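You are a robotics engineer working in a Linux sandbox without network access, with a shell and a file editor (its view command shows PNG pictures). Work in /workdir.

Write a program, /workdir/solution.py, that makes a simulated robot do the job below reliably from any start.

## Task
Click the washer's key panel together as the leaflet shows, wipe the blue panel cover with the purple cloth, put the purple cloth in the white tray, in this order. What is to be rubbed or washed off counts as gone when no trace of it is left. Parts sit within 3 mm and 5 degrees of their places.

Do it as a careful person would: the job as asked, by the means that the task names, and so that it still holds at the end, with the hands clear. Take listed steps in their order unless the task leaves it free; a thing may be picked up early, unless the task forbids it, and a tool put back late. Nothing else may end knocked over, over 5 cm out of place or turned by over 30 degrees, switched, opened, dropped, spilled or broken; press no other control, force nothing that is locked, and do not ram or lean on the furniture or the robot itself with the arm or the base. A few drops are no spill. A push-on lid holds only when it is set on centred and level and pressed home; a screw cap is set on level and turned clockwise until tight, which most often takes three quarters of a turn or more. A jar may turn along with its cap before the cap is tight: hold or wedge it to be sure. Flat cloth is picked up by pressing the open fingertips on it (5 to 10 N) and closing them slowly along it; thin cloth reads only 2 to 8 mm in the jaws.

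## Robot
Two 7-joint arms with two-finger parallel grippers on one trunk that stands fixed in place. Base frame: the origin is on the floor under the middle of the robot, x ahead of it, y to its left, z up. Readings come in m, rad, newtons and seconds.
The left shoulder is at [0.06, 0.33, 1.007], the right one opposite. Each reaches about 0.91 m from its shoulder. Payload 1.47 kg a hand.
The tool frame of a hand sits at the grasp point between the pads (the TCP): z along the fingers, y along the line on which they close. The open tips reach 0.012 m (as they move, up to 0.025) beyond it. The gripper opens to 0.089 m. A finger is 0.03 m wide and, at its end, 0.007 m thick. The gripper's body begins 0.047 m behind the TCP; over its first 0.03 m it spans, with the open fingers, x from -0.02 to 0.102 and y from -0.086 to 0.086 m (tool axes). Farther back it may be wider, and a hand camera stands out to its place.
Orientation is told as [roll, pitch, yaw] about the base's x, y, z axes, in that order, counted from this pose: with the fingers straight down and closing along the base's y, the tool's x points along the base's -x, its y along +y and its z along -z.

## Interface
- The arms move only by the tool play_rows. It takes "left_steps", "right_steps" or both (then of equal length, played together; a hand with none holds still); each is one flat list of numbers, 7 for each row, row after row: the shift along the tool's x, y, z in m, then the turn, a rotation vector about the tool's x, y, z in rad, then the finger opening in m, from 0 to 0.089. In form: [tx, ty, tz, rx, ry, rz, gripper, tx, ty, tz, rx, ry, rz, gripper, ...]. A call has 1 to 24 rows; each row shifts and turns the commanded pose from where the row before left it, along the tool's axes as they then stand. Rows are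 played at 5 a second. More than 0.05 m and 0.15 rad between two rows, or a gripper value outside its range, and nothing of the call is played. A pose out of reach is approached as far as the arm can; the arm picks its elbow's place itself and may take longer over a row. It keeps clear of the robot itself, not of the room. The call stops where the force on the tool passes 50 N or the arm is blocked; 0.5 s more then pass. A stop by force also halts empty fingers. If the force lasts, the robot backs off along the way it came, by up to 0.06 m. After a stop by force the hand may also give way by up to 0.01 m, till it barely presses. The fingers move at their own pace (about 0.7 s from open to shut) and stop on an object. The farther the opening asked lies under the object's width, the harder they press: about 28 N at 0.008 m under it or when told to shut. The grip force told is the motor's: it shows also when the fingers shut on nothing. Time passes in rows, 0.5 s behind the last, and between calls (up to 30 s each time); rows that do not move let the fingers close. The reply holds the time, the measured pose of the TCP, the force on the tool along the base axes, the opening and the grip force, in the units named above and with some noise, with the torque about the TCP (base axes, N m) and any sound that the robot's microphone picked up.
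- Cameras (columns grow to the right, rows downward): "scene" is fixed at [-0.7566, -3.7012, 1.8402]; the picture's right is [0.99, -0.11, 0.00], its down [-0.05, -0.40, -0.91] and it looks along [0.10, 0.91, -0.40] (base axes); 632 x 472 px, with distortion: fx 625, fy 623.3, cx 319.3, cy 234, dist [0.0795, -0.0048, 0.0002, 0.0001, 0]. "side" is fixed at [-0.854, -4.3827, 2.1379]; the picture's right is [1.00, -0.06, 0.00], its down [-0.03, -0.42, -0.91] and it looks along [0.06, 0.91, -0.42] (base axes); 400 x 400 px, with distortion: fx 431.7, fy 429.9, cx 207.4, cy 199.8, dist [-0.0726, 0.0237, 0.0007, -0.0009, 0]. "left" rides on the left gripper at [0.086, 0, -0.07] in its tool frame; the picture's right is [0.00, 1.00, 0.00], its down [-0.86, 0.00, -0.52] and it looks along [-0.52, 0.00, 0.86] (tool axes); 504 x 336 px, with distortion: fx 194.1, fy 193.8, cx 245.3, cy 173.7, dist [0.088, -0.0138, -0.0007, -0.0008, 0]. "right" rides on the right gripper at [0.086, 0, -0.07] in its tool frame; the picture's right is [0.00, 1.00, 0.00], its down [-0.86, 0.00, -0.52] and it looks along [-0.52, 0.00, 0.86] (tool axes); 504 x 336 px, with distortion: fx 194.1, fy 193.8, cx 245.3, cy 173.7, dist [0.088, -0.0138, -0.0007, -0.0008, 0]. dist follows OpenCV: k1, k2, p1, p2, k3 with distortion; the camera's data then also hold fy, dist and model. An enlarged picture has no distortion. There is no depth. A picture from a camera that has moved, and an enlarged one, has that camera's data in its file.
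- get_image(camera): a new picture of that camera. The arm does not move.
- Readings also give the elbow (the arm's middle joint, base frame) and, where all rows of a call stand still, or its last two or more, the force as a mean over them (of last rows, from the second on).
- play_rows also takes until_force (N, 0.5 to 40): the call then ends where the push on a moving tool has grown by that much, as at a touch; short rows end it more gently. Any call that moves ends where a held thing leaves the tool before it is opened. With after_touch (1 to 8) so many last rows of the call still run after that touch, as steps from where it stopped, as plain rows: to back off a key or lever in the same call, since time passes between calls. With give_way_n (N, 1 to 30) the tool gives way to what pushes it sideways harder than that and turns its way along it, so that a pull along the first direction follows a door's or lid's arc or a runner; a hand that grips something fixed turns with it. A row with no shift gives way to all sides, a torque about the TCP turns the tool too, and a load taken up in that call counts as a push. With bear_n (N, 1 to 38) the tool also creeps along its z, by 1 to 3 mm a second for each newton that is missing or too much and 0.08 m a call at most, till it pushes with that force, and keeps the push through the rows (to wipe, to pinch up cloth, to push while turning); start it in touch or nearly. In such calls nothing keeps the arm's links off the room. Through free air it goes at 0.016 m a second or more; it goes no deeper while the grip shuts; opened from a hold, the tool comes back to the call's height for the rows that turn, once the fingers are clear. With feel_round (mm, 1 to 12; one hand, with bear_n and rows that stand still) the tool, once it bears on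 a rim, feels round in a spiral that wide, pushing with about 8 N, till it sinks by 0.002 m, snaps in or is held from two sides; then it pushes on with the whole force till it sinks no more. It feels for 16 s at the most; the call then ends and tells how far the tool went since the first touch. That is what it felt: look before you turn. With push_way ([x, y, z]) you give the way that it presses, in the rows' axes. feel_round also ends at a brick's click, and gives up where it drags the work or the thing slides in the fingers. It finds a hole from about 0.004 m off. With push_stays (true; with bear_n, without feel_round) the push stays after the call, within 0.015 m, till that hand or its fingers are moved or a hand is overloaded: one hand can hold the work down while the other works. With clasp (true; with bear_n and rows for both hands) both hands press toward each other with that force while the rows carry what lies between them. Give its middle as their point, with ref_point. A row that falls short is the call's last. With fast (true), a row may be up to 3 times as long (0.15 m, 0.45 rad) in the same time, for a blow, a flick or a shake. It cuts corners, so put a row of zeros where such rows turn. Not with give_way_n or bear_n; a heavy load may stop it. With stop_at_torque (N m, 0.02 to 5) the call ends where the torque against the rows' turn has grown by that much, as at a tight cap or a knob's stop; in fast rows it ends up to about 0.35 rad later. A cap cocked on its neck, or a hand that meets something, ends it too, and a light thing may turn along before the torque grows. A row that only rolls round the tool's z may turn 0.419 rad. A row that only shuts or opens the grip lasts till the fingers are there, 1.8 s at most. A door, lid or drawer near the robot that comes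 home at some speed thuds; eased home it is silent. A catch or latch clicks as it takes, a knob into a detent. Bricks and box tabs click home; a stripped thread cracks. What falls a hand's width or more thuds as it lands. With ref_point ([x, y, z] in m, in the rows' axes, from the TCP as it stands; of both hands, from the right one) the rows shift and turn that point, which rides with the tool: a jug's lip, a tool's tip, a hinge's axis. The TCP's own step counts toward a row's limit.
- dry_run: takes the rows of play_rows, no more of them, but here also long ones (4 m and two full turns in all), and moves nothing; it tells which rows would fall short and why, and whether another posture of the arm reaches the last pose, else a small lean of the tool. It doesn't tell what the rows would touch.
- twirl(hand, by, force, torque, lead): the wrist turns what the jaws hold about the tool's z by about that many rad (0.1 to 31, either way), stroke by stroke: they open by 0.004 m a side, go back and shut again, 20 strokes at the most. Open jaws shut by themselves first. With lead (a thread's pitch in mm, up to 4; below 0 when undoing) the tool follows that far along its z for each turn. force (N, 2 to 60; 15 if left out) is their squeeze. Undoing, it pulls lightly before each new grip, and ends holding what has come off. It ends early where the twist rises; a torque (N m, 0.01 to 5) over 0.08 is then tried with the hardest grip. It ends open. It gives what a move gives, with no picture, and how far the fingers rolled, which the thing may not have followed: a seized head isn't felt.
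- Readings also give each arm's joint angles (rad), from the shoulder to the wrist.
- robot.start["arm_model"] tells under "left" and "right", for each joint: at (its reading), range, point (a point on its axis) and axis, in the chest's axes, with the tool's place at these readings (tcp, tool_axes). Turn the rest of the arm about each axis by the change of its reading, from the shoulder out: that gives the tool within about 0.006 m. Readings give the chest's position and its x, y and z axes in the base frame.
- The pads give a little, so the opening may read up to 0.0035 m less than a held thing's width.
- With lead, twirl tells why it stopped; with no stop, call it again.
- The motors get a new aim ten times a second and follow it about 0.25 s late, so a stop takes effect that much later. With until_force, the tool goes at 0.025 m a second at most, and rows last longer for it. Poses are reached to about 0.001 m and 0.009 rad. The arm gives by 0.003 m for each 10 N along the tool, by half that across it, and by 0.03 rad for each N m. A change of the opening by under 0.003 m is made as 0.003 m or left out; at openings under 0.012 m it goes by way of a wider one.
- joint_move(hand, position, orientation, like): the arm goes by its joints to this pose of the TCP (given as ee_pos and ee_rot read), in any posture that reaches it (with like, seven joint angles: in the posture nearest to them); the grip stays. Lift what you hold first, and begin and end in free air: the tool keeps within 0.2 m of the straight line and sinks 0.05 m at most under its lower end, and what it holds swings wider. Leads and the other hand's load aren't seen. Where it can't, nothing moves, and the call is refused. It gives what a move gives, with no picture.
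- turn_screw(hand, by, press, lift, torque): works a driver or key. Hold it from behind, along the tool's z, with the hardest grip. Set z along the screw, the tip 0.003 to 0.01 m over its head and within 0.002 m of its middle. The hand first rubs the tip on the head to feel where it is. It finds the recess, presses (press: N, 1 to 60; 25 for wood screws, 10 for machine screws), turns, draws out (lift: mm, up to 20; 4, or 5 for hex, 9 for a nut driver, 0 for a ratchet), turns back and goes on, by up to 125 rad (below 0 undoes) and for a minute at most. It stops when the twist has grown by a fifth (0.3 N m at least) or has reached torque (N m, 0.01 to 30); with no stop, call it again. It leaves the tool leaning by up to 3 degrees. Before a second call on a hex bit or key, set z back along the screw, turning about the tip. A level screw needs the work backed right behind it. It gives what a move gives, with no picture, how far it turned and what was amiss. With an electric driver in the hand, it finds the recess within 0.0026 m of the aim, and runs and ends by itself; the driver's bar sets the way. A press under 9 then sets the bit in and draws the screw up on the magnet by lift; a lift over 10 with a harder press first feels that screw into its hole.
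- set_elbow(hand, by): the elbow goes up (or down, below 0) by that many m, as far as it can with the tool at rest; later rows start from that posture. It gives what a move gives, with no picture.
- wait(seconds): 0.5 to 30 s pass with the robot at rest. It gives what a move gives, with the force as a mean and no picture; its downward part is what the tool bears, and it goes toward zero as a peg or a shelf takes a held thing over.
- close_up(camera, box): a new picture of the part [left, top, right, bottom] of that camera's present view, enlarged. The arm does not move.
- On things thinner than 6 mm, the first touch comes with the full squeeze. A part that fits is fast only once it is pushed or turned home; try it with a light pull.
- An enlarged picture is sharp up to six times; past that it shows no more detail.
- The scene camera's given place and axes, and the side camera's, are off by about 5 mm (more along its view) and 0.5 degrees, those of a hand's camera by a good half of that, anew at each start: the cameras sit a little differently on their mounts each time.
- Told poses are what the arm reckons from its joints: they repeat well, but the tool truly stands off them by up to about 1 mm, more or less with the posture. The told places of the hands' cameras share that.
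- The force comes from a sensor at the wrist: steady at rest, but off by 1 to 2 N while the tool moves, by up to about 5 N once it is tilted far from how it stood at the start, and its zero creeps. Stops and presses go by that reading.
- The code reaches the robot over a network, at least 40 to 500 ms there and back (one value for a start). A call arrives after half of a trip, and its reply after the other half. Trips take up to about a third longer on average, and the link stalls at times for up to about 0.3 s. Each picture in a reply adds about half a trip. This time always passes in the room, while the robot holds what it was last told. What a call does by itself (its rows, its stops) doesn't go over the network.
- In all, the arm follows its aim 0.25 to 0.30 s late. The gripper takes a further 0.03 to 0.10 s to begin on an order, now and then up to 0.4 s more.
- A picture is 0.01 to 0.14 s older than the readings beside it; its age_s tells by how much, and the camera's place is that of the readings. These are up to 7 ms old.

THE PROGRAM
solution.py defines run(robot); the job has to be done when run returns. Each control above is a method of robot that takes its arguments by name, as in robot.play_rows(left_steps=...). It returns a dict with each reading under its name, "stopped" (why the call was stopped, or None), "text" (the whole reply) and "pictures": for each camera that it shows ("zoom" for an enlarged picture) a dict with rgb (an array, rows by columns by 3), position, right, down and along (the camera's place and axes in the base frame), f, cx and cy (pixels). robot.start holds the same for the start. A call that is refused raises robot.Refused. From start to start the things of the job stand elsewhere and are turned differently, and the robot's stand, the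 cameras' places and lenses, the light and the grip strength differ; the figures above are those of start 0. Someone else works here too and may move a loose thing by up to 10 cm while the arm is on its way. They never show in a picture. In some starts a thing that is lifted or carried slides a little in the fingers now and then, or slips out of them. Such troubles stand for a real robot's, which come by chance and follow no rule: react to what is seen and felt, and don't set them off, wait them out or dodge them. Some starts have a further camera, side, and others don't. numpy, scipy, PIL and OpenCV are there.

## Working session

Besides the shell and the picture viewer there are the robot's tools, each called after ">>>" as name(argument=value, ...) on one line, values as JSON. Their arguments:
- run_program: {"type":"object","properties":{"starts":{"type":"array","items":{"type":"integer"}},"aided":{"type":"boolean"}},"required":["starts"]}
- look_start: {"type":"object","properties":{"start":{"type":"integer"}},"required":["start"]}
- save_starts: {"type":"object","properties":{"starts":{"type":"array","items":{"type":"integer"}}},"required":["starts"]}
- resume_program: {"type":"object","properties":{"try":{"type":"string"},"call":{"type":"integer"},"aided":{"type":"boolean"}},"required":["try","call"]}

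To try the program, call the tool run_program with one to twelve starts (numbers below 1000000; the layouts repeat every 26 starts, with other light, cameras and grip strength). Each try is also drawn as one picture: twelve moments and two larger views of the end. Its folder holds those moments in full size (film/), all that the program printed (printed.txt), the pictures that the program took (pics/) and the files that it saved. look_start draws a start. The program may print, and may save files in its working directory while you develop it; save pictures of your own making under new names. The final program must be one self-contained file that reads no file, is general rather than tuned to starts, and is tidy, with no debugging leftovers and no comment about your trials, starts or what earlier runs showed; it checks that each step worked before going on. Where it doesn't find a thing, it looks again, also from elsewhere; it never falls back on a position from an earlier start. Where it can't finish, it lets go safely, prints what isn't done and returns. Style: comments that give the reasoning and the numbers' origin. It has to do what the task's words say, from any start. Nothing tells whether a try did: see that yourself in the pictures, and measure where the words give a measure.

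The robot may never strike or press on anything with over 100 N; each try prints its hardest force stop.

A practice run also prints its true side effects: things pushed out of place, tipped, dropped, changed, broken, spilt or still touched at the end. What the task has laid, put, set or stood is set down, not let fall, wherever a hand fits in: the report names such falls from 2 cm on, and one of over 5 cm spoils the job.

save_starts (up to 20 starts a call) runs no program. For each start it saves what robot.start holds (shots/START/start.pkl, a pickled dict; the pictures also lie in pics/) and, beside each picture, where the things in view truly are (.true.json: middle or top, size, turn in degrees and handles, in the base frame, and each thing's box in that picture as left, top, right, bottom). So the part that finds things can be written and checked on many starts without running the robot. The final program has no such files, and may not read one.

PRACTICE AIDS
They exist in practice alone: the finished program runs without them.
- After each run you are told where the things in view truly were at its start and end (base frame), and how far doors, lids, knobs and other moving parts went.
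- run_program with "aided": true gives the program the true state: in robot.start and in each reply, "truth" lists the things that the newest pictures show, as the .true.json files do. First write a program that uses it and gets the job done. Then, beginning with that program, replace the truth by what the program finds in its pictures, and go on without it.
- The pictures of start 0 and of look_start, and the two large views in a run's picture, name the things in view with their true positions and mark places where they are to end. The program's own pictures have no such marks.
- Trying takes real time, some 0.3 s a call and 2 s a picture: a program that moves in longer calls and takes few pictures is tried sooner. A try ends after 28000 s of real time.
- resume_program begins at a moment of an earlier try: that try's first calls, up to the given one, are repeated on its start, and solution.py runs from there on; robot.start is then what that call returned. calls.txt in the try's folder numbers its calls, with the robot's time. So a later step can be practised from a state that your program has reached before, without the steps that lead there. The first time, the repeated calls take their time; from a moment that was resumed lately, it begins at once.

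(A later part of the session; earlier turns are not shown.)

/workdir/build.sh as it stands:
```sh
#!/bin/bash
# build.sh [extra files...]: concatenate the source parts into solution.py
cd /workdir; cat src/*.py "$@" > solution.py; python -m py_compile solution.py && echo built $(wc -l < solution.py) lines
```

```bash
cd /workdir && cat src/f_job.py
```

```text
# ------------------------------------------------------------------------------------ the job

# The board is thin and fits the shell closely, so it is carried by its relay.
BOARD_GRIP = Grip(BOARD, 90, 15, (RELAY, -12.5, 3.6), 30)
# The fingertips go 5 mm into the shell with the display: 28 + 2 * 7 of its 44 mm. Opened by more
# than 1 mm in there, they wedge and lift the shell.
DISPLAY_GRIP = Grip(DISPLAY, 0, 20, (-5, 0, 7), 45, release=28.6)
# Tilted along the cover, the left hand reaches the shell and its camera sees the holes.
COVER_GRIP = Grip(COVER, 0, 30, (-35, 0, 2), 75)
# 24 degrees bring the first hole within the right hand's reach. Next to a fitted cap there are
# 10 mm for a finger.
CAP_GRIPS = {cap: Grip(cap, 0, 24, (-4, 0, 8.5), 32, release=22.5) for cap in CAPS}

# Heights of the undersides when home: w of the shell, of the board, of the shell, of the cover.
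BOARD_SEAT, DISPLAY_SEAT, COVER_SEAT, CAP_SEAT = 8.5, 2, 13.5, 3


def lower_into_seat(hand, grip, shapes, hover, entered, reaches=(5, 3, 1.5, 0.8)):
    """Line the held part up at the hover pose and lower it till it is `entered` mm under it.

    The fits have about 0.6 mm of play. A part that stops short stands on a rim or a pin: it is
    rubbed round till it drops in, and else lifted and lined up anew.
    """
    part = hand.part
    ends = np.array([(-0.5, 0, 0), (0.5, 0, 0)]) * part.size[0] * MM

    def sunk():
        return -hover.place_of(hand.holding().t)[2]

    for _ in range(3):
        for looks in range(4):
            find_in_hand(hand, shapes, grip, hand.look_at(part, hand.holding()), reaches)
            off = hand.holding().carry(ends) - hover.carry(ends)
            if looks == 3 or norm(off[:, :2], axis=1).max() < 0.7 * MM and abs(off[:, 2]).max() < 1.5 * MM:
                break
            if norm(turn_of(hand.tool_for(hover).R.T @ (hover.R @ grip.R))) > 8 * DEG:
                raise Trouble(f"the {part.name} has turned in the fingers")
            hand.nudge(hand.tool_for(hover))
        hand.touch((entered + 8) * MM)
        if sunk() < entered:
            hand.wiggle(2 * MM, 0.5 * DEG)
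            hand.touch((entered + 8 - sunk()) * MM)
        if sunk() >= entered:
            return hand.release(grip.release)
        hand.rise(sunk() * MM, 0.004)
    raise Trouble(f"the {part.name} does not go into its seat")


def carry(hand, *goals):
    """Lift the held part straight to the height of the first goal, and take it through them."""
    tools = [hand.tool_for(goal) for goal in goals]
    hand.move(hand.aim.shifted(UP * max(tools[0].t[2] - hand.aim.t[2], 0.012)), *tools, step=0.02)


def free_spot(hand, spots, half_length, half_width):
    """Of some (pose, merit) pairs, the best one with bare table under a rectangle round it."""
    middle = np.mean([pose.t for pose, _ in spots], 0)
    hand.travel(hand.view_of(middle, 0.3))
    plan = Plan(hand.look()[0], hand.table)
    room = plan.room()
    u, v = np.meshgrid(np.linspace(-1, 1, 21) * half_length, np.linspace(-1, 1, 13) * half_width)
    patch = np.column_stack([u.ravel(), v.ravel(), 0 * u.ravel()]) * MM

    def merit(spot):
        clear = room[plan.cells(spot[0].carry(patch))]
        return spot[1] + min(clear.min(), 0.012) - (clear == 0).mean()

    return max(spots, key=merit)[0]


def rests_in(pose, seat, proud, angle):
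    """Whether a part is in its seat, at most so many mm too high and degrees askew."""
    u, v, w = seat.place_of(pose.t)
    return np.hypot(u, v) < 2.5 and -3 < w < proud and pose.near(seat, 1, angle * DEG)


class Job:
    def __init__(self, robot):
        self.left, self.right = Hand(robot, "left"), Hand(robot, "right")
        self.shell = self.board = self.display = self.cover = self.tray = None   # as last seen

    def insist(self, step, *args):
        """Do a step. Each one begins by looking, so after a mishap it can simply start over."""
        for tries_left in range(7, -1, -1):
            try:
                return step(*args)
            except (Trouble, self.left.robot.Refused) as trouble:
                for hand in (self.left, self.right):
                    hand.withdraw()
                if not tries_left:
                    raise Trouble(trouble)
                print(f"  {trouble}: once more")

    def prepare(self):
        for hand in (self.left, self.right):
            hand.face_forward()
        self.insist(self.right.park)
        for hand in (self.left, self.right):
            self.insist(calibrate, hand)

    def measure_shell(self):
        """The shell has a millimetre of play in its jig, so it is measured anew for each part."""
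        hand, stance = self.left, from_above(self.left, SHELL, 0.18)
        if not self.shell:
            self.shell = find(hand, SHELL, stance).levelled()
            return
        hand.travel(stance(self.shell))
        fit = Fit(SHELL.shapes, self.shell, hand.look_at(SHELL, self.shell), LEVEL, (3, 1.5, 0.8))
        if fit.sure:   # else a part lies on it
            self.shell = fit.pose.levelled()

    # ---- the board

    def fit_board(self):
        hand = self.left
        self.measure_shell()
        seat = self.shell.moved(w=BOARD_SEAT)
        board = find(hand, BOARD, BOARD_GRIP.stance)
        if not rests_in(board, seat, 2.5, 1.5):
            hand.take(board, BOARD_GRIP)
            hover = self.shell.moved(w=28)   # 4 mm over the rim
            carry(hand, hover.moved(w=5), hover)
            lower_into_seat(hand, BOARD_GRIP, BOARD_BUT_RELAY, hover, 15)   # on the pins it has sunk 7
            board = find(hand, BOARD, BOARD_GRIP.stance, seat)
            if not rests_in(board, seat, 2.5, 1.5):
                raise Trouble("the board does not lie down on its pins")
        self.board = board.levelled()

    # ---- the display

    def hand_over_display(self):
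        """Only the left hand reaches the header: the right one lays the display where both reach."""
        hand = self.right
        self.left.park()
        spots = [Pose.flat(x, y, hand.table, self.shell.yaw + swing * DEG)
                 for x in np.arange(0.54, 0.7, 0.005) for y in np.arange(-0.1, 0.08, 0.015)
                 for swing in (0, -10, 10)]
        spots = [(spot, min(self.left.spare_reach(DISPLAY_GRIP.stance(spot)) - 0.02, 0)
                  - 0.02 * norm(spot.t - self.shell.t)) for spot in spots]
        upright = Grip(DISPLAY, 180, 0, (12, 0, 2), 45)
        spots = [spot for spot in spots if hand.spare_reach(upright.stance(spot[0])) > 0.01]
        spot = free_spot(hand, spots, 55, 32)
        display = find(hand, DISPLAY, from_above(hand, DISPLAY, 0.17))
        # Pads flat on its sides if the arm's length allows; a lean rolls it a little in the jaws.
        ways = [(Grip(DISPLAY, heading, tilt, (12, 0, 2 + 0.4 * abs(lean)), 45), display.turned([lean * DEG, 0, 0], (0, 0, 6)), lean)
                for heading in (180, 0) for tilt in (10, 0, 20, -8) for lean in (0, -4, 4, -8, 8, -12, 12)]

        def merit(way):
            reach = min(hand.spare_reach(way[0].tool(pose).shifted(UP * height))
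                        for pose in (way[1], spot) for height in (0, 0.05))
            return min(reach, 0.004) - abs(way[2]) * 0.0004

        grip, display, _ = max(ways, key=merit)
        hand.travel(grip.tool(display).shifted(0.05 * UP), grip.opening)
        hand.take(display, grip)
        before = Pose.flat(min(spot.t[0], self.shell.t[0] - 0.09), min(display.t[1], self.shell.t[1] - 0.26), hand.table, spot.yaw)
        carry(hand, before.moved(w=40), spot.moved(w=40), spot.moved(w=10))   # over the caps, round the shell's end
        if not hand.touch(0.016) or hand.holding().t[2] > hand.table + 6 * MM:
            raise Trouble("the display cannot be set down")
        hand.release(grip.release)
        self.display = spot
        hand.park()

    def display_on_header(self):
        """Measure the board round its header, and tell whether the display lies there."""
        hand = self.left
        hand.travel(DISPLAY_GRIP.stance(self.board.moved(HEADER - 30, 0, 8)))
        shots = hand.look(self.board.carry(rectangle(HEADER, 0, 130, 60, 8)))
        digits = Fit(DIGITS, self.board.moved(HEADER, 0, DISPLAY_SEAT + 1), shots, (4, 4, 3, 0.5, 1, 2))
        if digits.sure:
            return rests_in(digits.pose, self.board.moved(HEADER, 0, DISPLAY_SEAT), 3.5, 4)
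        board = Fit(BOARD.shapes, self.board, shots, LEVEL, (3, 1.5, 0.8))
        if board.sure:
            self.board = board.pose.levelled()
        return False

    def fit_display(self):
        hand = self.left
        if not self.display:
            self.hand_over_display()
        if not self.display_on_header():
            guess, self.display = self.display, None
            self.display = find(hand, DISPLAY, DISPLAY_GRIP.stance, guess)
            hand.take(self.display, DISPLAY_GRIP)
            hover = self.board.moved(HEADER, 0, DISPLAY_SEAT + 17)   # 3 mm over the shell's rim
            carry(hand, hover.moved(w=5), hover)
            lower_into_seat(hand, DISPLAY_GRIP, DIGITS, hover, 13.8)
            hand.rise(0.0065, 0.002)
            hand.jaws(DISPLAY_GRIP.opening)   # just over the rim, in case it still clings to the pads
        top = self.board.at(HEADER, 0, DISPLAY_SEAT + 12)
        if not hand.press_home(top, self.board.R @ DISPLAY_GRIP.R, (8, 14, 18, 22, 26)):   # takes 15 to 20 N
            raise Trouble("the display does not snap on the header")
        if not self.display_on_header():
            raise Trouble("the display is not seen on its header")

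    # ---- the cover

    def fit_cover(self):
        hand = self.left
        self.measure_shell()
        seat = self.shell.moved(w=COVER_SEAT)
        self.cover = find(hand, COVER, COVER_GRIP.stance, self.cover)
        if not rests_in(self.cover, seat, 5, 1.5):
            hand.take(self.cover, COVER_GRIP)
            hover = self.shell.moved(w=29)   # the display stands about level with the rim, at 24
            carry(hand, hover.moved(w=5), hover)
            self.cover = seat
            lower_into_seat(hand, COVER_GRIP, COVER.shapes, hover, 10)
        top = seat.at(-12, 0, 14)   # near the middle, beside the first hole
        if not hand.press_home(top, seat.R @ COVER_GRIP.R, (8, 15, 19, 23, 27, 31)):   # takes up to 24 N
            raise Trouble("the cover does not snap on")
        self.cover = find(hand, COVER, COVER_GRIP.stance, seat)
        if not rests_in(self.cover, seat, 2.5, 1):
            raise Trouble("the cover does not sit on the shell")
        hand.park()

    # ---- the caps

    def caps_in_holes(self):
        """For each hole, whether a cap of the right colour stands in it."""
        hand = self.right
        hand.travel(hand.view_of(self.cover.at(90, 0, 14), 0.2))
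        shots = hand.look_at(COVER, self.cover)
        cover = Fit(COVER.shapes, self.cover, shots, (3, 3, 1, 0.2, 0.2, 0.3), (3, 1.5, 0.8))
        if cover.share < 0.4:
            raise Trouble("the cover is not seen on the shell")
        self.cover, found = cover.pose.levelled(), []
        for u, part in zip(KEYS, CAPS):
            seat = self.cover.moved(u, 0, CAP_SEAT)
            colour = part.colour(shots[1].colours(seat.carry(circle(0, 0, 15, 20))[None])).mean()
            fit = Fit(part.shapes[1:], seat.moved(w=2), shots[1:], (1, 1, 3, 0.05, 0.05, 0.05), (1.5, 0.8))
            found.append(colour > 0.4 and fit.share > 0.6)
        return found

    def find_cap(self, part, hole):
        hand = self.right
        fitted = [self.cover.at(u, 0, 14) for u in KEYS[:hole]]
        for shot in survey(hand):
            for lead in sight(part, shot, hand.table, 8):
                if any(norm((lead.t - key)[:2]) < 0.02 for key in fitted) or lead.t[0] > 0.88:
                    continue
                lead = max((Pose.flat(*lead.t, heading * DEG) for heading in range(0, -91, -15)),
                           key=lambda way: min(hand.wrist_bend(CAP_GRIPS[part].tool(way)), 0.3))
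                hand.travel(CAP_GRIPS[part].stance(lead))
                shots = hand.look_at(part, lead)
                fit = Fit(part.shapes, lead, shots[1:], (5, 5, 0.3, 0.05, 0.05, 0.05))
                if fit.sure and fit.share > 0.75:
                    return fit.pose.levelled(), shots[0]
        raise Trouble(f"no {part.name} is to be found")

    def take_cap(self, hole):
        hand, part = self.right, CAPS[hole]
        cap, shot = self.find_cap(part, hole)
        plan = Plan(shot, cap.t[2] + 0.01)
        room = plan.room(cap.t, 0.017)
        fingers = np.array([(u, side * v, 0) for u in range(-10, 24, 3) for v in (19, 24) for side in (1, -1)]) * MM

        def merit(way):
            tool = CAP_GRIPS[part].tool(way)
            return (min(hand.spare_reach(tool), 0), min(room[plan.cells(way.carry(fingers))].min(), 0.004),
                    min(hand.wrist_bend(tool), 0.25))

        cap = max((cap.turned(UP * swing * DEG) for swing in (0, -20, 20, -40, 40, -60, 60, 80, 100)), key=merit)
        hand.take(cap, CAP_GRIPS[part])

    def insert_cap(self, hole):
        hand, part, u = self.right, CAPS[hole], KEYS[hole]
        front = self.cover.at(u, -55, 22)
        carry(hand, Pose.flat(*front), Pose.flat(*self.cover.at(u, 0, 23)))
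        shots = hand.look_at(part, hand.holding(), self.cover.carry(rectangle(u + 15, 0, 140, 70, 14)))
        cover = Fit(COVER.shapes[:1] + COVER.shapes[1 + hole:], self.cover, shots[::2], (3, 3, 1, 0.2, 0.2, 0.3), (4, 2, 1.2, 0.8))
        if cover.share < 0.5:
            raise Trouble("the cover is not seen under the cap")
        self.cover = cover.pose.levelled()
        find_in_hand(hand, part.shapes, CAP_GRIPS[part], shots[1:2], (2, 1.2, 0.6))
        hover = Pose.flat(*self.cover.at(u, 0, 17))
        hand.move(hand.tool_for(hover), step=0.006)
        depth = 10.5 * MM
        if hand.touch(depth, step=0.0015) and hand.holding().t[2] > hover.t[2] - 6 * MM:
            hand.wiggle(2.5 * MM)
            hand.touch(depth - (hover.t[2] - hand.holding().t[2]), step=0.0015)
        if hand.holding().t[2] > hover.t[2] - 6 * MM:
            raise Trouble(f"the {part.name} does not go into its hole")
        hand.release(CAP_GRIPS[part].release)
        hand.rise(0.022, 0.006)

    def fit_cap(self, hole):
        if not self.caps_in_holes()[hole]:
            self.take_cap(hole)
            self.insert_cap(hole)
        top = self.cover.at(KEYS[hole], 0, CAP_SEAT + 20)
        if not self.right.press_home(top, CAP_GRIPS[CAPS[hole]].R, (5, 9, 13, 17, 21, 25)):   # takes 8 to 12 N
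            raise Trouble(f"the {CAPS[hole].name} does not snap")

    def check_caps(self):
        if not all(self.caps_in_holes()):
            raise Trouble("not all caps are seen in their holes")
        self.right.park()

    # ---- the cloth

    def take_cloth(self):
        """Pinch the cloth up near its middle, with both fingertips well on it and on one level."""
        hand = self.left
        plan, depth = find_cloth(hand)
        middle = plan.points[depth > 0].mean(0)
        tips = np.array([(u, v, 0) for u in (-15, 15) for v in (-33, 0, 33)]) * MM

        def merit(way):
            place, tilt = way
            u, v, _ = self.cover.place_of(place.carry(tips)).T
            on_cover, off_jig = (abs(v) < 26) & (abs(u + 97) < 90), (abs(v) > 55) | (abs(u) > 220)
            return (min(hand.spare_reach(fingers_at(place.t, attitude(place.yaw, tilt), 0)), 0.01),
                    on_cover.all() or off_jig.all(),
                    min(depth[plan.cells(place.carry(tips))].min(), 0.025) - 0.3 * norm(place.t - middle) - 0.01 * tilt)

        place, tilt = max(((Pose.flat(*middle + (x, y, 0), heading * DEG), tilt * DEG)
                           for x in np.arange(-3, 4) * 0.015 for y in np.arange(-3, 4) * 0.015
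                           for heading in range(-90, 76, 15) for tilt in (0, 15, 30, 45)), key=merit)
        hand.travel(fingers_at(place.t + 0.05 * UP, attitude(place.yaw, tilt), 0.06), 0.06)
        hand.pinch()

    def smudges(self):
        """Look at the window past the hanging cloth, and tell where (u, v) it is not clean."""
        hand = self.left
        for u, v in ((HEADER, -85), (HEADER - 90, 0), (HEADER, -120)):
            hand.travel(hand.view_of(self.cover.at(u, v, 14), 0.21, self.cover.yaw / DEG, 26))
            shots = hand.look(self.cover.carry(rectangle(HEADER, 0, 190, 70, 14)))
            fit = Fit(COVER.shapes[:1], self.cover, shots, (2, 2, 1, 0.2, 0.2, 0.3), (3, 1.5, 0.8))
            found = smudges_on(fit.pose, shots[1])
            if found is not None:
                return found
        raise Trouble("the cover's window is hidden")

    def wipe(self):
        """Rub along the window's end of the cover. The cloth cleans a band of over 30 mm in two
        or three strokes; three lanes of four strokes leave a good margin for faint traces."""
        hand = self.left
        if not hand.part:
            self.take_cloth()
        R = attitude(self.cover.yaw + 25 * DEG, 25 * DEG)   # along the cover as nearly as the arm reaches

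        def over(u, v, w):
            return fingers_at(self.cover.at(u, v, w), R, hand.gap)

        for newtons in (6, 8, 10, 10):
            hand.move(over(HEADER, 0, 110), over(HEADER, 0, 40), step=0.02)
            zero = hand.force
            if not hand.touch(0.03):
                raise Trouble("the cloth does not meet the cover")
            hand.play(hand.still(2))
            for v in (0, 0, 13, 13, -11, -11):
                hand.bear(newtons, np.r_[hand.force[:2], zero[2]])   # anew, as the cloth flattens
                stroke = [Pose(R, [*over(u, v, 0).t[:2], hand.aim.t[2]]) for u in (-170, -40, HEADER)]
                hand.play(hand.rows(*stroke, step=0.015))
            hand.rise(0.1, 0.02)
            if not len(self.smudges()):
                return
        print("Not done: something light still shows on the cover after four rounds of wiping.")

    def stow_cloth(self):
        """Let the cloth's ends touch down in the tray, and lay the rest over toward the middle."""
        hand = self.left
        if not hand.part:
            self.take_cloth()
        tray = find(hand, TRAY, lambda pose: hand.view_of(pose.t - (0.02, 0.07, 0), 0.3), self.tray)
        self.tray = tray = Pose.flat(*tray.t, wrap(2 * tray.yaw) / 2)
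        ways = [[fingers_at(tray.at(u, v + aside, w), attitude(0, tilt * DEG), hand.gap)
                 for v, w in ((10, 135), (10, 90), (-40, 35), (-40, 4))]
                for aside in (0, -12) for u in (-5, -25, -45) for tilt in (30, 40, 50)]
        way = max(ways, key=lambda way: min(0.005, *map(hand.spare_reach, way)))
        hand.move(*way[:3], step=0.015)
        if not hand.touch(0.04, 2):
            raise Trouble("the cloth does not meet the tray's floor")
        hand.release(0.045)
        hand.rise(0.08)
        plan, depth = find_cloth(hand, tray.t)
        fit = Fit(TRAY.shapes, tray, [plan.shot], LEVEL)
        if not fit.sure or (np.abs(fit.pose.place_of(plan.points[depth > 0])[:, :2]) > np.array(TRAY.size[:2]) / 2).any():
            raise Trouble("the cloth is not all in the tray")
        hand.park()


def run(robot):
    job = Job(robot)
    steps = [("the board on its pins", job.fit_board), ("the display on its header", job.fit_display),
             ("the cover on the shell", job.fit_cover)]
    steps += [(f"the {cap.name} in hole {hole + 1}", lambda hole=hole: job.fit_cap(hole)) for hole, cap in enumerate(CAPS)]
    steps += [("the check of the caps", job.check_caps), ("the cover wiped", job.wipe), ("the cloth in the tray", job.stow_cloth)]
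    try:
        job.prepare()
        while steps:
            job.insist(steps[0][1])
            print("Done:", steps.pop(0)[0])
    except Trouble as trouble:
        print(f"Giving up: {trouble}. Not done: {', '.join(name for name, _ in steps)}.")
```

```bash
cd /workdir && cat dev/debug.py dev/resume.py dev/lg.sh dev/pics.py && ./build.sh dev/debug.py
```

```text
# ======================= development wrapper (not part of the final program) =======================
import pickle, sys, os, builtins, traceback
np.set_printoptions(suppress=True, linewidth=200, precision=2)
_LOG = open('log.txt', 'w'); _STATE = dict(t=0, n=0, pic=0, truth=[], calls=0)
def log(*a): print(f"{_STATE['calls']:4d} {_STATE['t']:6.1f}", *a, file=_LOG, flush=True) if False else builtins.print(f"{_STATE['calls']:4d} {_STATE['t']:6.1f}", *a, file=_LOG, flush=True)
def print(*a): builtins.print(f"[{_STATE['t']:.0f}]", *a); log('#####', *a)
def show(p): return f"{(p.t*1000).round(1)} {np.degrees(Rotation.from_matrix(p.R).as_euler('xyz')).round(1)}"
def _caller(skip=('play', 'move', '_play', '_fit', '_look', 'look_at', '<genexpr>', '<listcomp>', 'wrapped')):
    f = sys._getframe(2); names = []
    while f and len(names) < 2:
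        if f.f_code.co_name not in skip: names.append(f.f_code.co_name)
        f = f.f_back
    return '<'.join(names)
_read0 = Hand.read
def _read(self, r):
    _read0(self, r); _STATE['t'] = r['time']; self.reply = r
    if r.get('truth'): _STATE['truth'] = r['truth']
Hand.read = _read
_play0 = Hand.play
def _play(self, rows, **k):
    who = _caller()
    try: return _play0(self, rows, **k)
    finally:
        notes = [(l[:17] if 'as much as' in l else l[:260]) for l in self.reply['text'].split('\n') if not l.startswith(('left_', 'right_', 'chest', 'time', 'head pan')) and 'joints allow' not in l]
        a = np.degrees(angles_of(self.pose.R)).round(1)
        log(f"{self.side[0].upper()} {who} n={len(rows)} p={(self.pose.t*1000).round(1)} a={a} d={((self.pose.t-self.aim.t)*1000).round(1)} gap={self.gap*1000:.1f} F={self.force} q={np.array(self.reply[self.side+'_joint angles']).round(1)} e={self.reply[self.side+'_elbow'][1]:.2f}", *notes)
Hand.play = _play
_look0 = Hand.look
os.makedirs('shots', exist_ok=True)
def _look(self, *regions):
    shots = _look0(self, *regions); _STATE['pic'] += 1
    for s in shots: s.number = _STATE['pic']
    pickle.dump(dict(pics=[s.picture for s in shots], gap=self.gap, mount=(self.mount.R, self.mount.t), tint=self.tint, table=self.table, side=self.side, who=_caller(),
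                     tool=(self.pose.R, self.pose.t), held=(self.held.R, self.held.t), part=self.part and self.part.name), open(f"shots/{_STATE['pic']:03d}.pkl", 'wb'))
    log(f"PIC {_STATE['pic']} {self.side} {_caller()}", [s.rgb.shape[:2] for s in shots[1:]])
    return shots
Hand.look = _look
_shot0 = Shot.__init__
def _shot(self, picture, *a): _shot0(self, picture, *a); self.picture = picture
Shot.__init__ = _shot
_fit0 = Fit.__init__
def _fit(self, shapes, start, shots, *a, **k):
    _fit0(self, shapes, start, shots, *a, **k)
    name = next((p.name for p in (SHELL, BOARD, DISPLAY, COVER, SILVER, TRAY) if p.shapes is shapes), 'other').split()[-1]
    log(f"   fit {name} {_caller()} {show(self.pose)} moved {show(start.inverse() @ self.pose)} share {self.share:.2f} weak {self.weakest:.2f} n {self.count}")
Fit.__init__ = _fit
_mount0 = camera_mount
def camera_mount(s):
    m, c, miss = _mount0(s); log('MOUNT', show(m), 'cover', show(c), 'miss', round(miss, 2), len(s)); return m, c, miss
class _Counted:
    def __init__(s, robot): s._r = robot
    def __getattr__(s, n):
        v = getattr(s._r, n)
        if n in ('start', 'Refused') or not callable(v): return v
        def wrapped(**k): _STATE['calls'] += 1; return v(**k)
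        return wrapped
_insist0 = Job.insist
def _insist(self, step, *a):
    r = _insist0(self, step, *a)
    pickle.dump({k: (lambda v: ('pose', v.R, v.t) if isinstance(v, Pose) else v)(v) for k, v in
                 {**{k: v for k, v in self.__dict__.items() if not isinstance(v, Hand)},
                  **{f'{h.side}.{k}': getattr(h, k) for h in (self.left, self.right) for k in ('mount', 'tint', 'table', 'opening')}}.items()}, open(f"state_{_STATE['calls']}.pkl", 'wb'))
    return r
Job.insist = _insist
_run0 = run
def run(robot): _run0(_Counted(robot))

# ---- resuming (development only)
def restore(robot, path):
    robot = _Counted(robot)
    robot._r.start.setdefault('stopped', None)
    job = Job(robot)
    for k, v in pickle.load(open('/workdir/runs/' + path, 'rb')).items():
        v = Pose(v[1], v[2]) if isinstance(v, tuple) and v and isinstance(v[0], str) and v[0] == 'pose' else v
        o = job
        if '.' in k: side, k = k.split('.'); o = getattr(job, side)
        setattr(o, k, v)
    return job
def truth(word):
    return [(t.get('centre'), t.get('yaw'), t.get('tilt')) for t in _STATE['truth'] if word in t.get('name', '')]
#!/bin/bash
# lg.sh RUN FROM TO [width]: the log between two robot times, fits of searches left out
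awk -v a=$2 -v b=$3 '$2>=a && $2<=b' /workdir/runs/$1*/log.txt | grep -v "refine<search" | awk '/find_in_hand/{n++; if(n>3) next} !/find_in_hand/{n=0} {print}' | sed 's/  */ /g; s/\[ /[/g; s/ q=\[[^]]*\]//; s/ (right hand)//; s/ (left hand)//' | cut -c1-${4:-210}
"pics.py RUN N[.k] ... [cols=3] [w=504]: contact sheet of the program's pictures"
exec(open('/workdir/dev/lib.py').read())
opt = dict(a.split('=') for a in sys.argv[1:] if '=' in a); args = [a for a in sys.argv[1:] if '=' not in a]; ims = []; labels = []
for a in args:
    if 'start' in a: run = a; continue
    n, _, k = a.partition('.'); p = Pic(run, int(n))
    for i, s in enumerate(p.shots):
        if k == '' or int(k) == i: ims.append(draw(s, k=1)); labels.append(f'{run[-6:]} {n}.{i} {p.who}')
sheet(ims, int(opt.get('cols', 3)), int(opt.get('w', 504)), labels=labels)
built 1487 lines
```

>>> run_program(starts=[45,46,47,48,49,50,51,52], aided=true)

```text
start 45: the program ran to its end; ended at 650 s after 414 calls; force stops 0; side effects: none; picture: runs/030_start45/film.png
truly, at the start (base frame, m): green circuit board middle [0.668, 0.035, 0.747], turned -93.0 degrees; black display block middle [0.749, -0.247, 0.746], turned -123.0 degrees; blue panel cover middle [0.57, 0.09, 0.747], turned -87.0 degrees; silver key cap middle [0.554, -0.269, 0.75], turned 168.0 degrees; silver key cap middle [0.663, -0.187, 0.75], turned 142.0 degrees; silver key cap middle [0.706, -0.376, 0.75], turned 173.0 degrees; silver key cap middle [0.643, -0.228, 0.75], turned 177.0 degrees; red key cap middle [0.61, -0.266, 0.75], turned 163.0 degrees; green key cap middle [0.646, -0.332, 0.75], turned 171.0 degrees; purple cloth middle [0.62, 0.382, 0.743], its own corners [[0.53, 0.426, 0.742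], [0.531, 0.425, 0.745], [0.71, 0.421, 0.745], [0.709, 0.424, 0.742]], 56% lying open; panel tray top [0.86, 0.385, 0.744], turned -90.0 degrees; beige panel shell middle [0.76, 0.05, 0.764], turned -90.0 degrees
truly, at the end (base frame, m): green circuit board middle [0.76, 0.05, 0.767], turned -90.0 degrees; black display block middle [0.76, 0.155, 0.769], turned -90.0 degrees; blue panel cover middle [0.76, 0.05, 0.772], turned -90.0 degrees; purple cloth middle [0.88, 0.345, 0.76], its own corners [[0.867, 0.349, 0.745], [0.854, 0.352, 0.747], [0.862, 0.401, 0.748], [0.863, 0.376, 0.745]], 28% lying open; panel tray top [0.86, 0.38, 0.744], turned -90.0 degrees; beige panel shell middle [0.76, 0.05, 0.764], turned -90.0 degrees; white tray middle [0.86, 0.38, 0.755], turned -90.0 degrees
[90] Done: the board on its pins
[122]   the black display slipped out of the fingers: once more
[211] Done: the display on its header
[266] Done: the cover on the shell
[312] Done: the silver cap in hole 1
[357] Done: the silver cap in hole 2
[402] Done: the silver cap in hole 3
[449] Done: the silver cap in hole 4
[490] Done: the red cap in hole 5
[532] Done: the green cap in hole 6
[538] Done: the check of the caps
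[625] Done: the cover wiped
[650] Done: the cloth in the tray

start 46: the program ran to its end; ended at 284 s after 170 calls; force stops 0; side effects: none; picture: runs/030_start46/film.png
truly, at the start (base frame, m): green circuit board middle [0.667, 0.104, 0.747], turned -94.0 degrees; black display block middle [0.736, -0.306, 0.746], turned -57.0 degrees; blue panel cover middle [0.562, 0.107, 0.747], turned -95.0 degrees; silver key cap middle [0.647, -0.162, 0.75], turned -163.0 degrees; silver key cap middle [0.656, -0.123, 0.75], turned -180.0 degrees; silver key cap middle [0.575, -0.339, 0.75], turned -157.0 degrees; silver key cap middle [0.611, -0.276, 0.75], turned 164.0 degrees; red key cap middle [0.564, -0.171, 0.75], turned -178.0 degrees; green key cap middle [0.661, -0.291, 0.75], turned 162.0 degrees; purple cloth middle [0.62, 0.382, 0.743], its own corners [[0.53, 0.426, 0.742], [0.531, 0.425, 0.745], [0.71, 0.421, 0.745], [0.709, 0.424, 0.742]], 56% lying open; panel tray top [0.86, 0.385, 0.744], turned -90.0 degrees; beige panel shell middle [0.76, 0.05, 0.764], turned -90.0 degrees
truly, at the end (base frame, m): green circuit board middle [0.76, 0.05, 0.767], turned -90.0 degrees; black display block middle [0.826, -0.308, 0.746], turned -57.0 degrees; blue panel cover middle [0.562, 0.107, 0.747], turned -95.0 degrees; silver key cap middle [0.647, -0.162, 0.75], turned -163.0 degrees; silver key cap middle [0.656, -0.123, 0.75], turned -180.0 degrees; silver key cap middle [0.575, -0.339, 0.75], turned -157.0 degrees; silver key cap middle [0.611, -0.276, 0.75], turned 164.0 degrees; red key cap middle [0.564, -0.171, 0.75], turned -178.0 degrees; green key cap middle [0.661, -0.291, 0.75], turned 162.0 degrees; purple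 cloth middle [0.62, 0.382, 0.743], its own corners [[0.53, 0.426, 0.742], [0.531, 0.425, 0.745], [0.71, 0.421, 0.745], [0.709, 0.424, 0.742]], 56% lying open; leaflet middle [0.954, -0.064, 0.873], turned -105.0 degrees; beige panel shell middle [0.76, 0.05, 0.764], turned -90.0 degrees; white tray middle [0.86, 0.385, 0.755], turned -90.0 degrees; teal t-shirt middle [0.771, -0.689, 0.742], its own corners (two of the hem, then the upper outer ends) [[0.565, -0.887, 0.742], [0.518, -0.557, 0.742], [0.85, -0.424, 0.743], [0.92, -0.923, 0.743]], the middle of its top edge [0.972, -0.661, 0.742], 100% lying open
[96] Done: the board on its pins
[131]   the jaws did not close on the black display: once more
[165]   the jaws did not close on the black display: once more
[187]   the right arm cannot reach that far: once more
[206]   the right arm cannot reach that far: once more
[226]   the right arm cannot reach that far: once more
[246]   the right arm cannot reach that far: once more
[265]   the right arm cannot reach that far: once more
[284] Giving up: the right arm cannot reach that far. Not done: the display on its header, the cover on the shell, the silver cap in hole 1, the silver cap in hole 2, the silver cap in hole 3, the silver cap in hole 4, the red cap in hole 5, the green cap in hole 6, the check of the caps, the cover wiped, the cloth in the tray.

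start 47: the program ran to its end; ended at 668 s after 430 calls; force stops 0; side effects: none; picture: runs/030_start47/film.png
truly, at the start (base frame, m): green circuit board middle [0.657, 0.045, 0.747], turned -94.0 degrees; black display block middle [0.733, -0.251, 0.746], turned -75.0 degrees; blue panel cover middle [0.553, 0.04, 0.747], turned -88.0 degrees; silver key cap middle [0.58, -0.274, 0.75], turned -176.0 degrees; silver key cap middle [0.657, -0.183, 0.75], turned 177.0 degrees; silver key cap middle [0.628, -0.374, 0.75], turned -164.0 degrees; silver key cap middle [0.622, -0.294, 0.75], turned -175.0 degrees; red key cap middle [0.618, -0.181, 0.75], turned 147.0 degrees; green key cap middle [0.684, -0.35, 0.75], turned 151.0 degrees; purple cloth middle [0.62, 0.382, 0.743], its own corners [[0.53, 0.426, 0.742], [0.531, 0.425, 0.745], [0.71, 0.421, 0.745], [0.709, 0.424, 0.742]], 56% lying open; panel tray top [0.86, 0.385, 0.744], turned -90.0 degrees; beige panel shell middle [0.76, 0.05, 0.764], turned -90.0 degrees
truly, at the end (base frame, m): green circuit board middle [0.759, 0.051, 0.767], turned -90.0 degrees; black display block middle [0.759, 0.156, 0.769], turned -89.0 degrees; blue panel cover middle [0.76, 0.05, 0.772], turned -90.0 degrees; silver key cap middle [0.759, -0.019, 0.778], turned -147.0 degrees; silver key cap middle [0.759, -0.049, 0.778], turned -170.0 degrees; silver key cap middle [0.759, 0.041, 0.778], turned -118.0 degrees; silver key cap middle [0.759, 0.011, 0.778], turned -145.0 degrees; red key cap middle [0.759, -0.082, 0.778], turned 176.0 degrees; green key cap middle [0.759, -0.114, 0.778], turned -179.0 degrees; purple cloth middle [0.876, 0.338, 0.762], its own corners [[0.854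, 0.364, 0.75], [0.853, 0.354, 0.746], [0.851, 0.404, 0.746], [0.857, 0.365, 0.751]], 28% lying open; panel tray top [0.86, 0.385, 0.744], turned -90.0 degrees; beige panel shell middle [0.76, 0.05, 0.764], turned -90.0 degrees; white tray middle [0.86, 0.385, 0.755], turned -90.0 degrees
[68]   the cover was not seen from enough sides: once more
[127] Done: the board on its pins
[236] Done: the display on its header
[291] Done: the cover on the shell
[336] Done: the silver cap in hole 1
[382] Done: the silver cap in hole 2
[428] Done: the silver cap in hole 3
[471] Done: the silver cap in hole 4
[511] Done: the red cap in hole 5
[551] Done: the green cap in hole 6
[556] Done: the check of the caps
[642] Done: the cover wiped
[668] Done: the cloth in the tray

start 48: the program ran to its end; ended at 609 s after 412 calls; force stops 0; side effects: none; picture: runs/030_start48/film.png
truly, at the start (base frame, m): green circuit board middle [0.673, 0.036, 0.747], turned -92.0 degrees; black display block middle [0.757, -0.268, 0.746], turned -57.0 degrees; blue panel cover middle [0.583, 0.033, 0.747], turned -91.0 degrees; silver key cap middle [0.558, -0.193, 0.75], turned -173.0 degrees; silver key cap middle [0.652, -0.181, 0.75], turned 161.0 degrees; silver key cap middle [0.626, -0.372, 0.75], turned -143.0 degrees; silver key cap middle [0.661, -0.255, 0.75], turned -170.0 degrees; red key cap middle [0.611, -0.203, 0.75], turned 166.0 degrees; green key cap middle [0.533, -0.267, 0.75], turned 169.0 degrees; purple cloth middle [0.62, 0.382, 0.743], its own corners [[0.53, 0.426, 0.742], [0.531, 0.425, 0.745], [0.71, 0.421, 0.745], [0.709, 0.424, 0.742]], 56% lying open; panel tray top [0.86, 0.385, 0.744], turned -90.0 degrees; teal t-shirt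 middle [0.771, -0.689, 0.742], its own corners (two of the hem, then the upper outer ends) [[0.565, -0.887, 0.742], [0.518, -0.557, 0.742], [0.85, -0.424, 0.743], [0.92, -0.923, 0.743]], the middle of its top edge [0.972, -0.661, 0.742], 100% lying open
truly, at the end (base frame, m): green circuit board middle [0.759, 0.05, 0.767], turned -90.0 degrees; black display block middle [0.759, 0.155, 0.769], turned -90.0 degrees; blue panel cover middle [0.759, 0.05, 0.772], turned -90.0 degrees; silver key cap middle [0.759, -0.05, 0.778], turned -142.0 degrees; silver key cap middle [0.759, -0.02, 0.778], turned 175.0 degrees; silver key cap middle [0.759, 0.04, 0.778], turned -98.0 degrees; silver key cap middle [0.759, 0.01, 0.778], turned -138.0 degrees; red key cap middle [0.759, -0.083, 0.778], turned -163.0 degrees; green key cap middle [0.759, -0.115, 0.778], turned -146.0 degrees; purple cloth middle [0.877, 0.355, 0.759], its own corners [[0.864, 0.356, 0.746], [0.864, 0.35, 0.747], [0.847, 0.415, 0.748], [0.852, 0.415, 0.745]], 30% lying open; panel tray top [0.86, 0.385, 0.744], turned -90.0 degrees; beige panel shell middle [0.759, 0.05, 0.764], turned -90.0 degrees; white tray middle [0.86, 0.385, 0.755], turned -90.0 degrees
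[85] Done: the board on its pins
[176] Done: the display on its header
[228] Done: the cover on the shell
[272] Done: the silver cap in hole 1
[317] Done: the silver cap in hole 2
[359] Done: the silver cap in hole 3
[410] Done: the silver cap in hole 4
[449] Done: the red cap in hole 5
[489] Done: the green cap in hole 6
[491]   not all caps are seen in their holes: once more
[492]   not all caps are seen in their holes: once more
[498] Done: the check of the caps
[582] Done: the cover wiped
[609] Done: the cloth in the tray

start 49: the program ran to its end; ended at 639 s after 397 calls; force stops 0; side effects: none; picture: runs/030_start49/film.png
truly, at the start (base frame, m): green circuit board middle [0.644, 0.061, 0.747], turned -90.0 degrees; black display block middle [0.741, -0.273, 0.746], turned -69.0 degrees; blue panel cover middle [0.554, 0.114, 0.747], turned -93.0 degrees; silver key cap middle [0.682, -0.162, 0.75], turned -171.0 degrees; silver key cap middle [0.555, -0.154, 0.75], turned 165.0 degrees; silver key cap middle [0.686, -0.356, 0.75], turned 165.0 degrees; silver key cap middle [0.655, -0.209, 0.75], turned 159.0 degrees; red key cap middle [0.555, -0.223, 0.75], turned 150.0 degrees; green key cap middle [0.661, -0.295, 0.75], turned -149.0 degrees; purple cloth middle [0.62, 0.382, 0.743], its own corners [[0.53, 0.426, 0.742], [0.531, 0.425, 0.745], [0.71, 0.421, 0.745], [0.709, 0.424, 0.742]], 56% lying open; panel tray top [0.86, 0.385, 0.744], turned -90.0 degrees; beige panel shell middle [0.76, 0.05, 0.764], turned -90.0 degrees
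truly, at the end (base frame, m): green circuit board middle [0.76, 0.051, 0.767], turned -90.0 degrees; black display block middle [0.76, 0.156, 0.769], turned -90.0 degrees; blue panel cover middle [0.76, 0.05, 0.772], turned -90.0 degrees; silver key cap middle [0.759, 0.011, 0.778], turned -97.0 degrees; silver key cap middle [0.759, -0.049, 0.778], turned -168.0 degrees; silver key cap middle [0.759, 0.041, 0.778], turned -169.0 degrees; silver key cap middle [0.759, -0.019, 0.778], turned -171.0 degrees; red key cap middle [0.759, -0.082, 0.778], turned 180.0 degrees; green key cap middle [0.759, -0.114, 0.778], turned -118.0 degrees; purple cloth middle [0.872, 0.359, 0.758], its own corners [[0.848, 0.367, 0.746], [0.859, 0.331, 0.746], [0.832, 0.41, 0.748], [0.836, 0.386, 0.745]], 32% lying open; panel tray top [0.86, 0.385, 0.744], turned -90.0 degrees; beige panel shell middle [0.76, 0.05, 0.764], turned -90.0 degrees; white tray middle [0.86, 0.385, 0.755], turned -90.0 degrees
[113] Done: the board on its pins
[201] Done: the display on its header
[254] Done: the cover on the shell
[300] Done: the silver cap in hole 1
[346] Done: the silver cap in hole 2
[391] Done: the silver cap in hole 3
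[435] Done: the silver cap in hole 4
[476] Done: the red cap in hole 5
[517] Done: the green cap in hole 6
[522] Done: the check of the caps
[611] Done: the cover wiped
[638] Done: the cloth in the tray

start 50: the program ran to its end; ended at 283 s after 189 calls; force stops 0; side effects: none; picture: runs/030_start50/film.png
truly, at the start (base frame, m): green circuit board middle [0.656, 0.029, 0.747], turned -90.0 degrees; black display block middle [0.742, -0.298, 0.746], turned -110.0 degrees; blue panel cover middle [0.592, 0.101, 0.747], turned -90.0 degrees; silver key cap middle [0.63, -0.264, 0.75], turned 168.0 degrees; silver key cap middle [0.537, -0.127, 0.75], turned -163.0 degrees; silver key cap middle [0.589, -0.309, 0.75], turned 158.0 degrees; silver key cap middle [0.551, -0.208, 0.75], turned -165.0 degrees; red key cap middle [0.614, -0.216, 0.75], turned -178.0 degrees; green key cap middle [0.676, -0.189, 0.75], turned 158.0 degrees; purple cloth middle [0.62, 0.382, 0.743], its own corners [[0.53, 0.426, 0.742], [0.531, 0.425, 0.745], [0.71, 0.421, 0.745], [0.709, 0.424, 0.742]], 56% lying open; panel tray top [0.86, 0.385, 0.744], turned -90.0 degrees; beige panel shell middle [0.76, 0.05, 0.764], turned -90.0 degrees
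truly, at the end (base frame, m): green circuit board middle [0.761, 0.049, 0.767], turned -90.0 degrees; black display block middle [0.753, 0.158, 0.771], turned -90.0 degrees; blue panel cover middle [0.592, 0.101, 0.747], turned -90.0 degrees; silver key cap middle [0.63, -0.264, 0.75], turned 168.0 degrees; silver key cap middle [0.537, -0.127, 0.75], turned -163.0 degrees; silver key cap middle [0.589, -0.309, 0.75], turned 158.0 degrees; silver key cap middle [0.551, -0.208, 0.75], turned -165.0 degrees; red key cap middle [0.614, -0.216, 0.75], turned -178.0 degrees; green key cap middle [0.676, -0.189, 0.75], turned 158.0 degrees; purple cloth middle [0.62, 0.382, 0.743], its own corners [[0.53, 0.426, 0.742], [0.531, 0.425, 0.745], [0.71, 0.421, 0.745], [0.709, 0.424, 0.742]], 56% lying open; panel tray top [0.86, 0.385, 0.744], turned -90.0 degrees; beige panel shell middle [0.76, 0.049, 0.764], turned -90.0 degrees; leaflet middle [0.961, 0.015, 0.873], turned -92.0 degrees; white tray middle [0.86, 0.385, 0.755], turned -90.0 degrees
[85] Done: the board on its pins
[141]   the black display slipped out of the fingers: once more
[178]   the jaws did not close on the black display: once more
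[195]   the jaws did not close on the black display: once more
[213]   the jaws did not close on the black display: once more
[230]   the jaws did not close on the black display: once more
[248]   the jaws did not close on the black display: once more
[265]   the jaws did not close on the black display: once more
[283] Giving up: the jaws did not close on the black display. Not done: the display on its header, the cover on the shell, the silver cap in hole 1, the silver cap in hole 2, the silver cap in hole 3, the silver cap in hole 4, the red cap in hole 5, the green cap in hole 6, the check of the caps, the cover wiped, the cloth in the tray.

start 51: the program ran to its end; ended at 849 s after 439 calls; force stops 1, the hardest at 54 N; side effects: none; picture: runs/030_start51/film.png
truly, at the start (base frame, m): green circuit board middle [0.646, 0.048, 0.747], turned -90.0 degrees; black display block middle [0.761, -0.28, 0.746], turned -60.0 degrees; blue panel cover middle [0.555, 0.11, 0.747], turned -92.0 degrees; silver key cap middle [0.532, -0.235, 0.75], turned 171.0 degrees; silver key cap middle [0.698, -0.202, 0.75], turned -169.0 degrees; silver key cap middle [0.714, -0.372, 0.75], turned -175.0 degrees; silver key cap middle [0.619, -0.283, 0.75], turned 179.0 degrees; red key cap middle [0.614, -0.234, 0.75], turned -153.0 degrees; green key cap middle [0.667, -0.263, 0.75], turned -146.0 degrees; purple cloth middle [0.62, 0.382, 0.743], its own corners [[0.529, 0.426, 0.742], [0.531, 0.425, 0.745], [0.71, 0.421, 0.745], [0.708, 0.424, 0.742]], 56% lying open; panel tray top [0.86, 0.385, 0.744], turned -90.0 degrees
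truly, at the end (base frame, m): green circuit board middle [0.76, 0.051, 0.767], turned -90.0 degrees; black display block middle [0.761, 0.156, 0.769], turned -90.0 degrees; blue panel cover middle [0.76, 0.051, 0.772], turned -90.0 degrees; purple cloth middle [0.874, 0.347, 0.761], its own corners [[0.865, 0.386, 0.748], [0.863, 0.368, 0.746], [0.852, 0.412, 0.746], [0.863, 0.389, 0.751]], 29% lying open; panel tray top [0.86, 0.385, 0.744], turned -90.0 degrees; beige panel shell middle [0.76, 0.051, 0.764], turned -90.0 degrees; white tray middle [0.86, 0.385, 0.755], turned -90.0 degrees
[125] Done: the board on its pins
[175]   the right arm cannot reach that far: once more
[182]   the left arm was stopped: stopped in row 6 (right hand): the force on the tool passed its limit at 54 N (the readings are from after the stop) (hand on the other arm); the commanded pose is now the measured one: once more
[192]   the right arm cannot get where it should: once more
[300] Done: the display on its header
[369] Done: the cover on the shell
[424] Done: the silver cap in hole 1
[482] Done: the silver cap in hole 2
[538] Done: the silver cap in hole 3
[595] Done: the silver cap in hole 4
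[654] Done: the red cap in hole 5
[712] Done: the green cap in hole 6
[719] Done: the check of the caps
[816] Done: the cover wiped
[848] Done: the cloth in the tray

start 52: the program ran to its end; ended at 784 s after 562 calls; force stops 1, the hardest at 53 N; side effects: none; picture: runs/030_start52/film.png
truly, at the start (base frame, m): green circuit board middle [0.65, 0.036, 0.747], turned -90.0 degrees; black display block middle [0.75, -0.283, 0.746], turned -55.0 degrees; blue panel cover middle [0.563, 0.092, 0.747], turned -85.0 degrees; silver key cap middle [0.556, -0.198, 0.75], turned -162.0 degrees; silver key cap middle [0.704, -0.192, 0.75], turned -167.0 degrees; silver key cap middle [0.62, -0.25, 0.75], turned -166.0 degrees; silver key cap middle [0.575, -0.249, 0.75], turned -175.0 degrees; red key cap middle [0.644, -0.185, 0.75], turned 168.0 degrees; green key cap middle [0.645, -0.314, 0.75], turned 165.0 degrees; purple cloth middle [0.62, 0.382, 0.743], its own corners [[0.53, 0.426, 0.742], [0.531, 0.425, 0.745], [0.71, 0.421, 0.745], [0.709, 0.424, 0.742]], 56% lying open; panel tray top [0.86, 0.385, 0.744], turned -90.0 degrees; teal t-shirt middle [0.771, -0.689, 0.742], its own corners (two of the hem, then the upper outer ends) [[0.565, -0.887, 0.742], [0.518, -0.557, 0.742], [0.85, -0.424, 0.743], [0.92, -0.923, 0.743]], the middle of its top edge [0.972, -0.661, 0.742], 100% lying open
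truly, at the end (base frame, m): green circuit board middle [0.759, 0.05, 0.767], turned -90.0 degrees; black display block middle [0.759, 0.155, 0.769], turned -90.0 degrees; blue panel cover middle [0.76, 0.05, 0.772], turned -90.0 degrees; silver key cap middle [0.759, -0.05, 0.778], turned -131.0 degrees; silver key cap middle [0.759, 0.01, 0.778], turned -151.0 degrees; silver key cap middle [0.759, -0.02, 0.778], turned -135.0 degrees; red key cap middle [0.76, -0.083, 0.779], turned -175.0 degrees; green key cap middle [0.664, -0.168, 0.75], turned 124.0 degrees; purple cloth middle [0.62, 0.382, 0.743], its own corners [[0.53, 0.426, 0.742], [0.531, 0.425, 0.745], [0.71, 0.421, 0.745], [0.709, 0.424, 0.742]], 56% lying open; beige panel shell middle [0.76, 0.05, 0.764], turned -90.0 degrees; leaflet middle [0.967, -0.079, 0.873], turned -79.0 degrees
[96] Done: the board on its pins
[136]   the right arm cannot reach that far: once more
[142]   the left arm was stopped: stopped in row 6 (right hand): the force on the tool passed its limit at 53 N (the readings are from after the stop) (hand on the other arm); the commanded pose is now the measured one: once more
[151]   the right arm cannot get where it should: once more
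[245] Done: the display on its header
[307] Done: the cover on the shell
[354] Done: the silver cap in hole 1
[409] Done: the silver cap in hole 2
[457] Done: the silver cap in hole 3
[504] Done: the silver cap in hole 4
[540] Done: the red cap in hole 5
[558]   the green cap slipped out of the fingers: once more
[589]   no green cap is to be found: once more
[620]   no green cap is to be found: once more
[654]   no green cap is to be found: once more
[685]   no green cap is to be found: once more
[719]   no green cap is to be found: once more
[750]   no green cap is to be found: once more
[784] Giving up: no green cap is to be found. Not done: the green cap in hole 6, the check of the caps, the cover wiped, the cloth in the tray.
```

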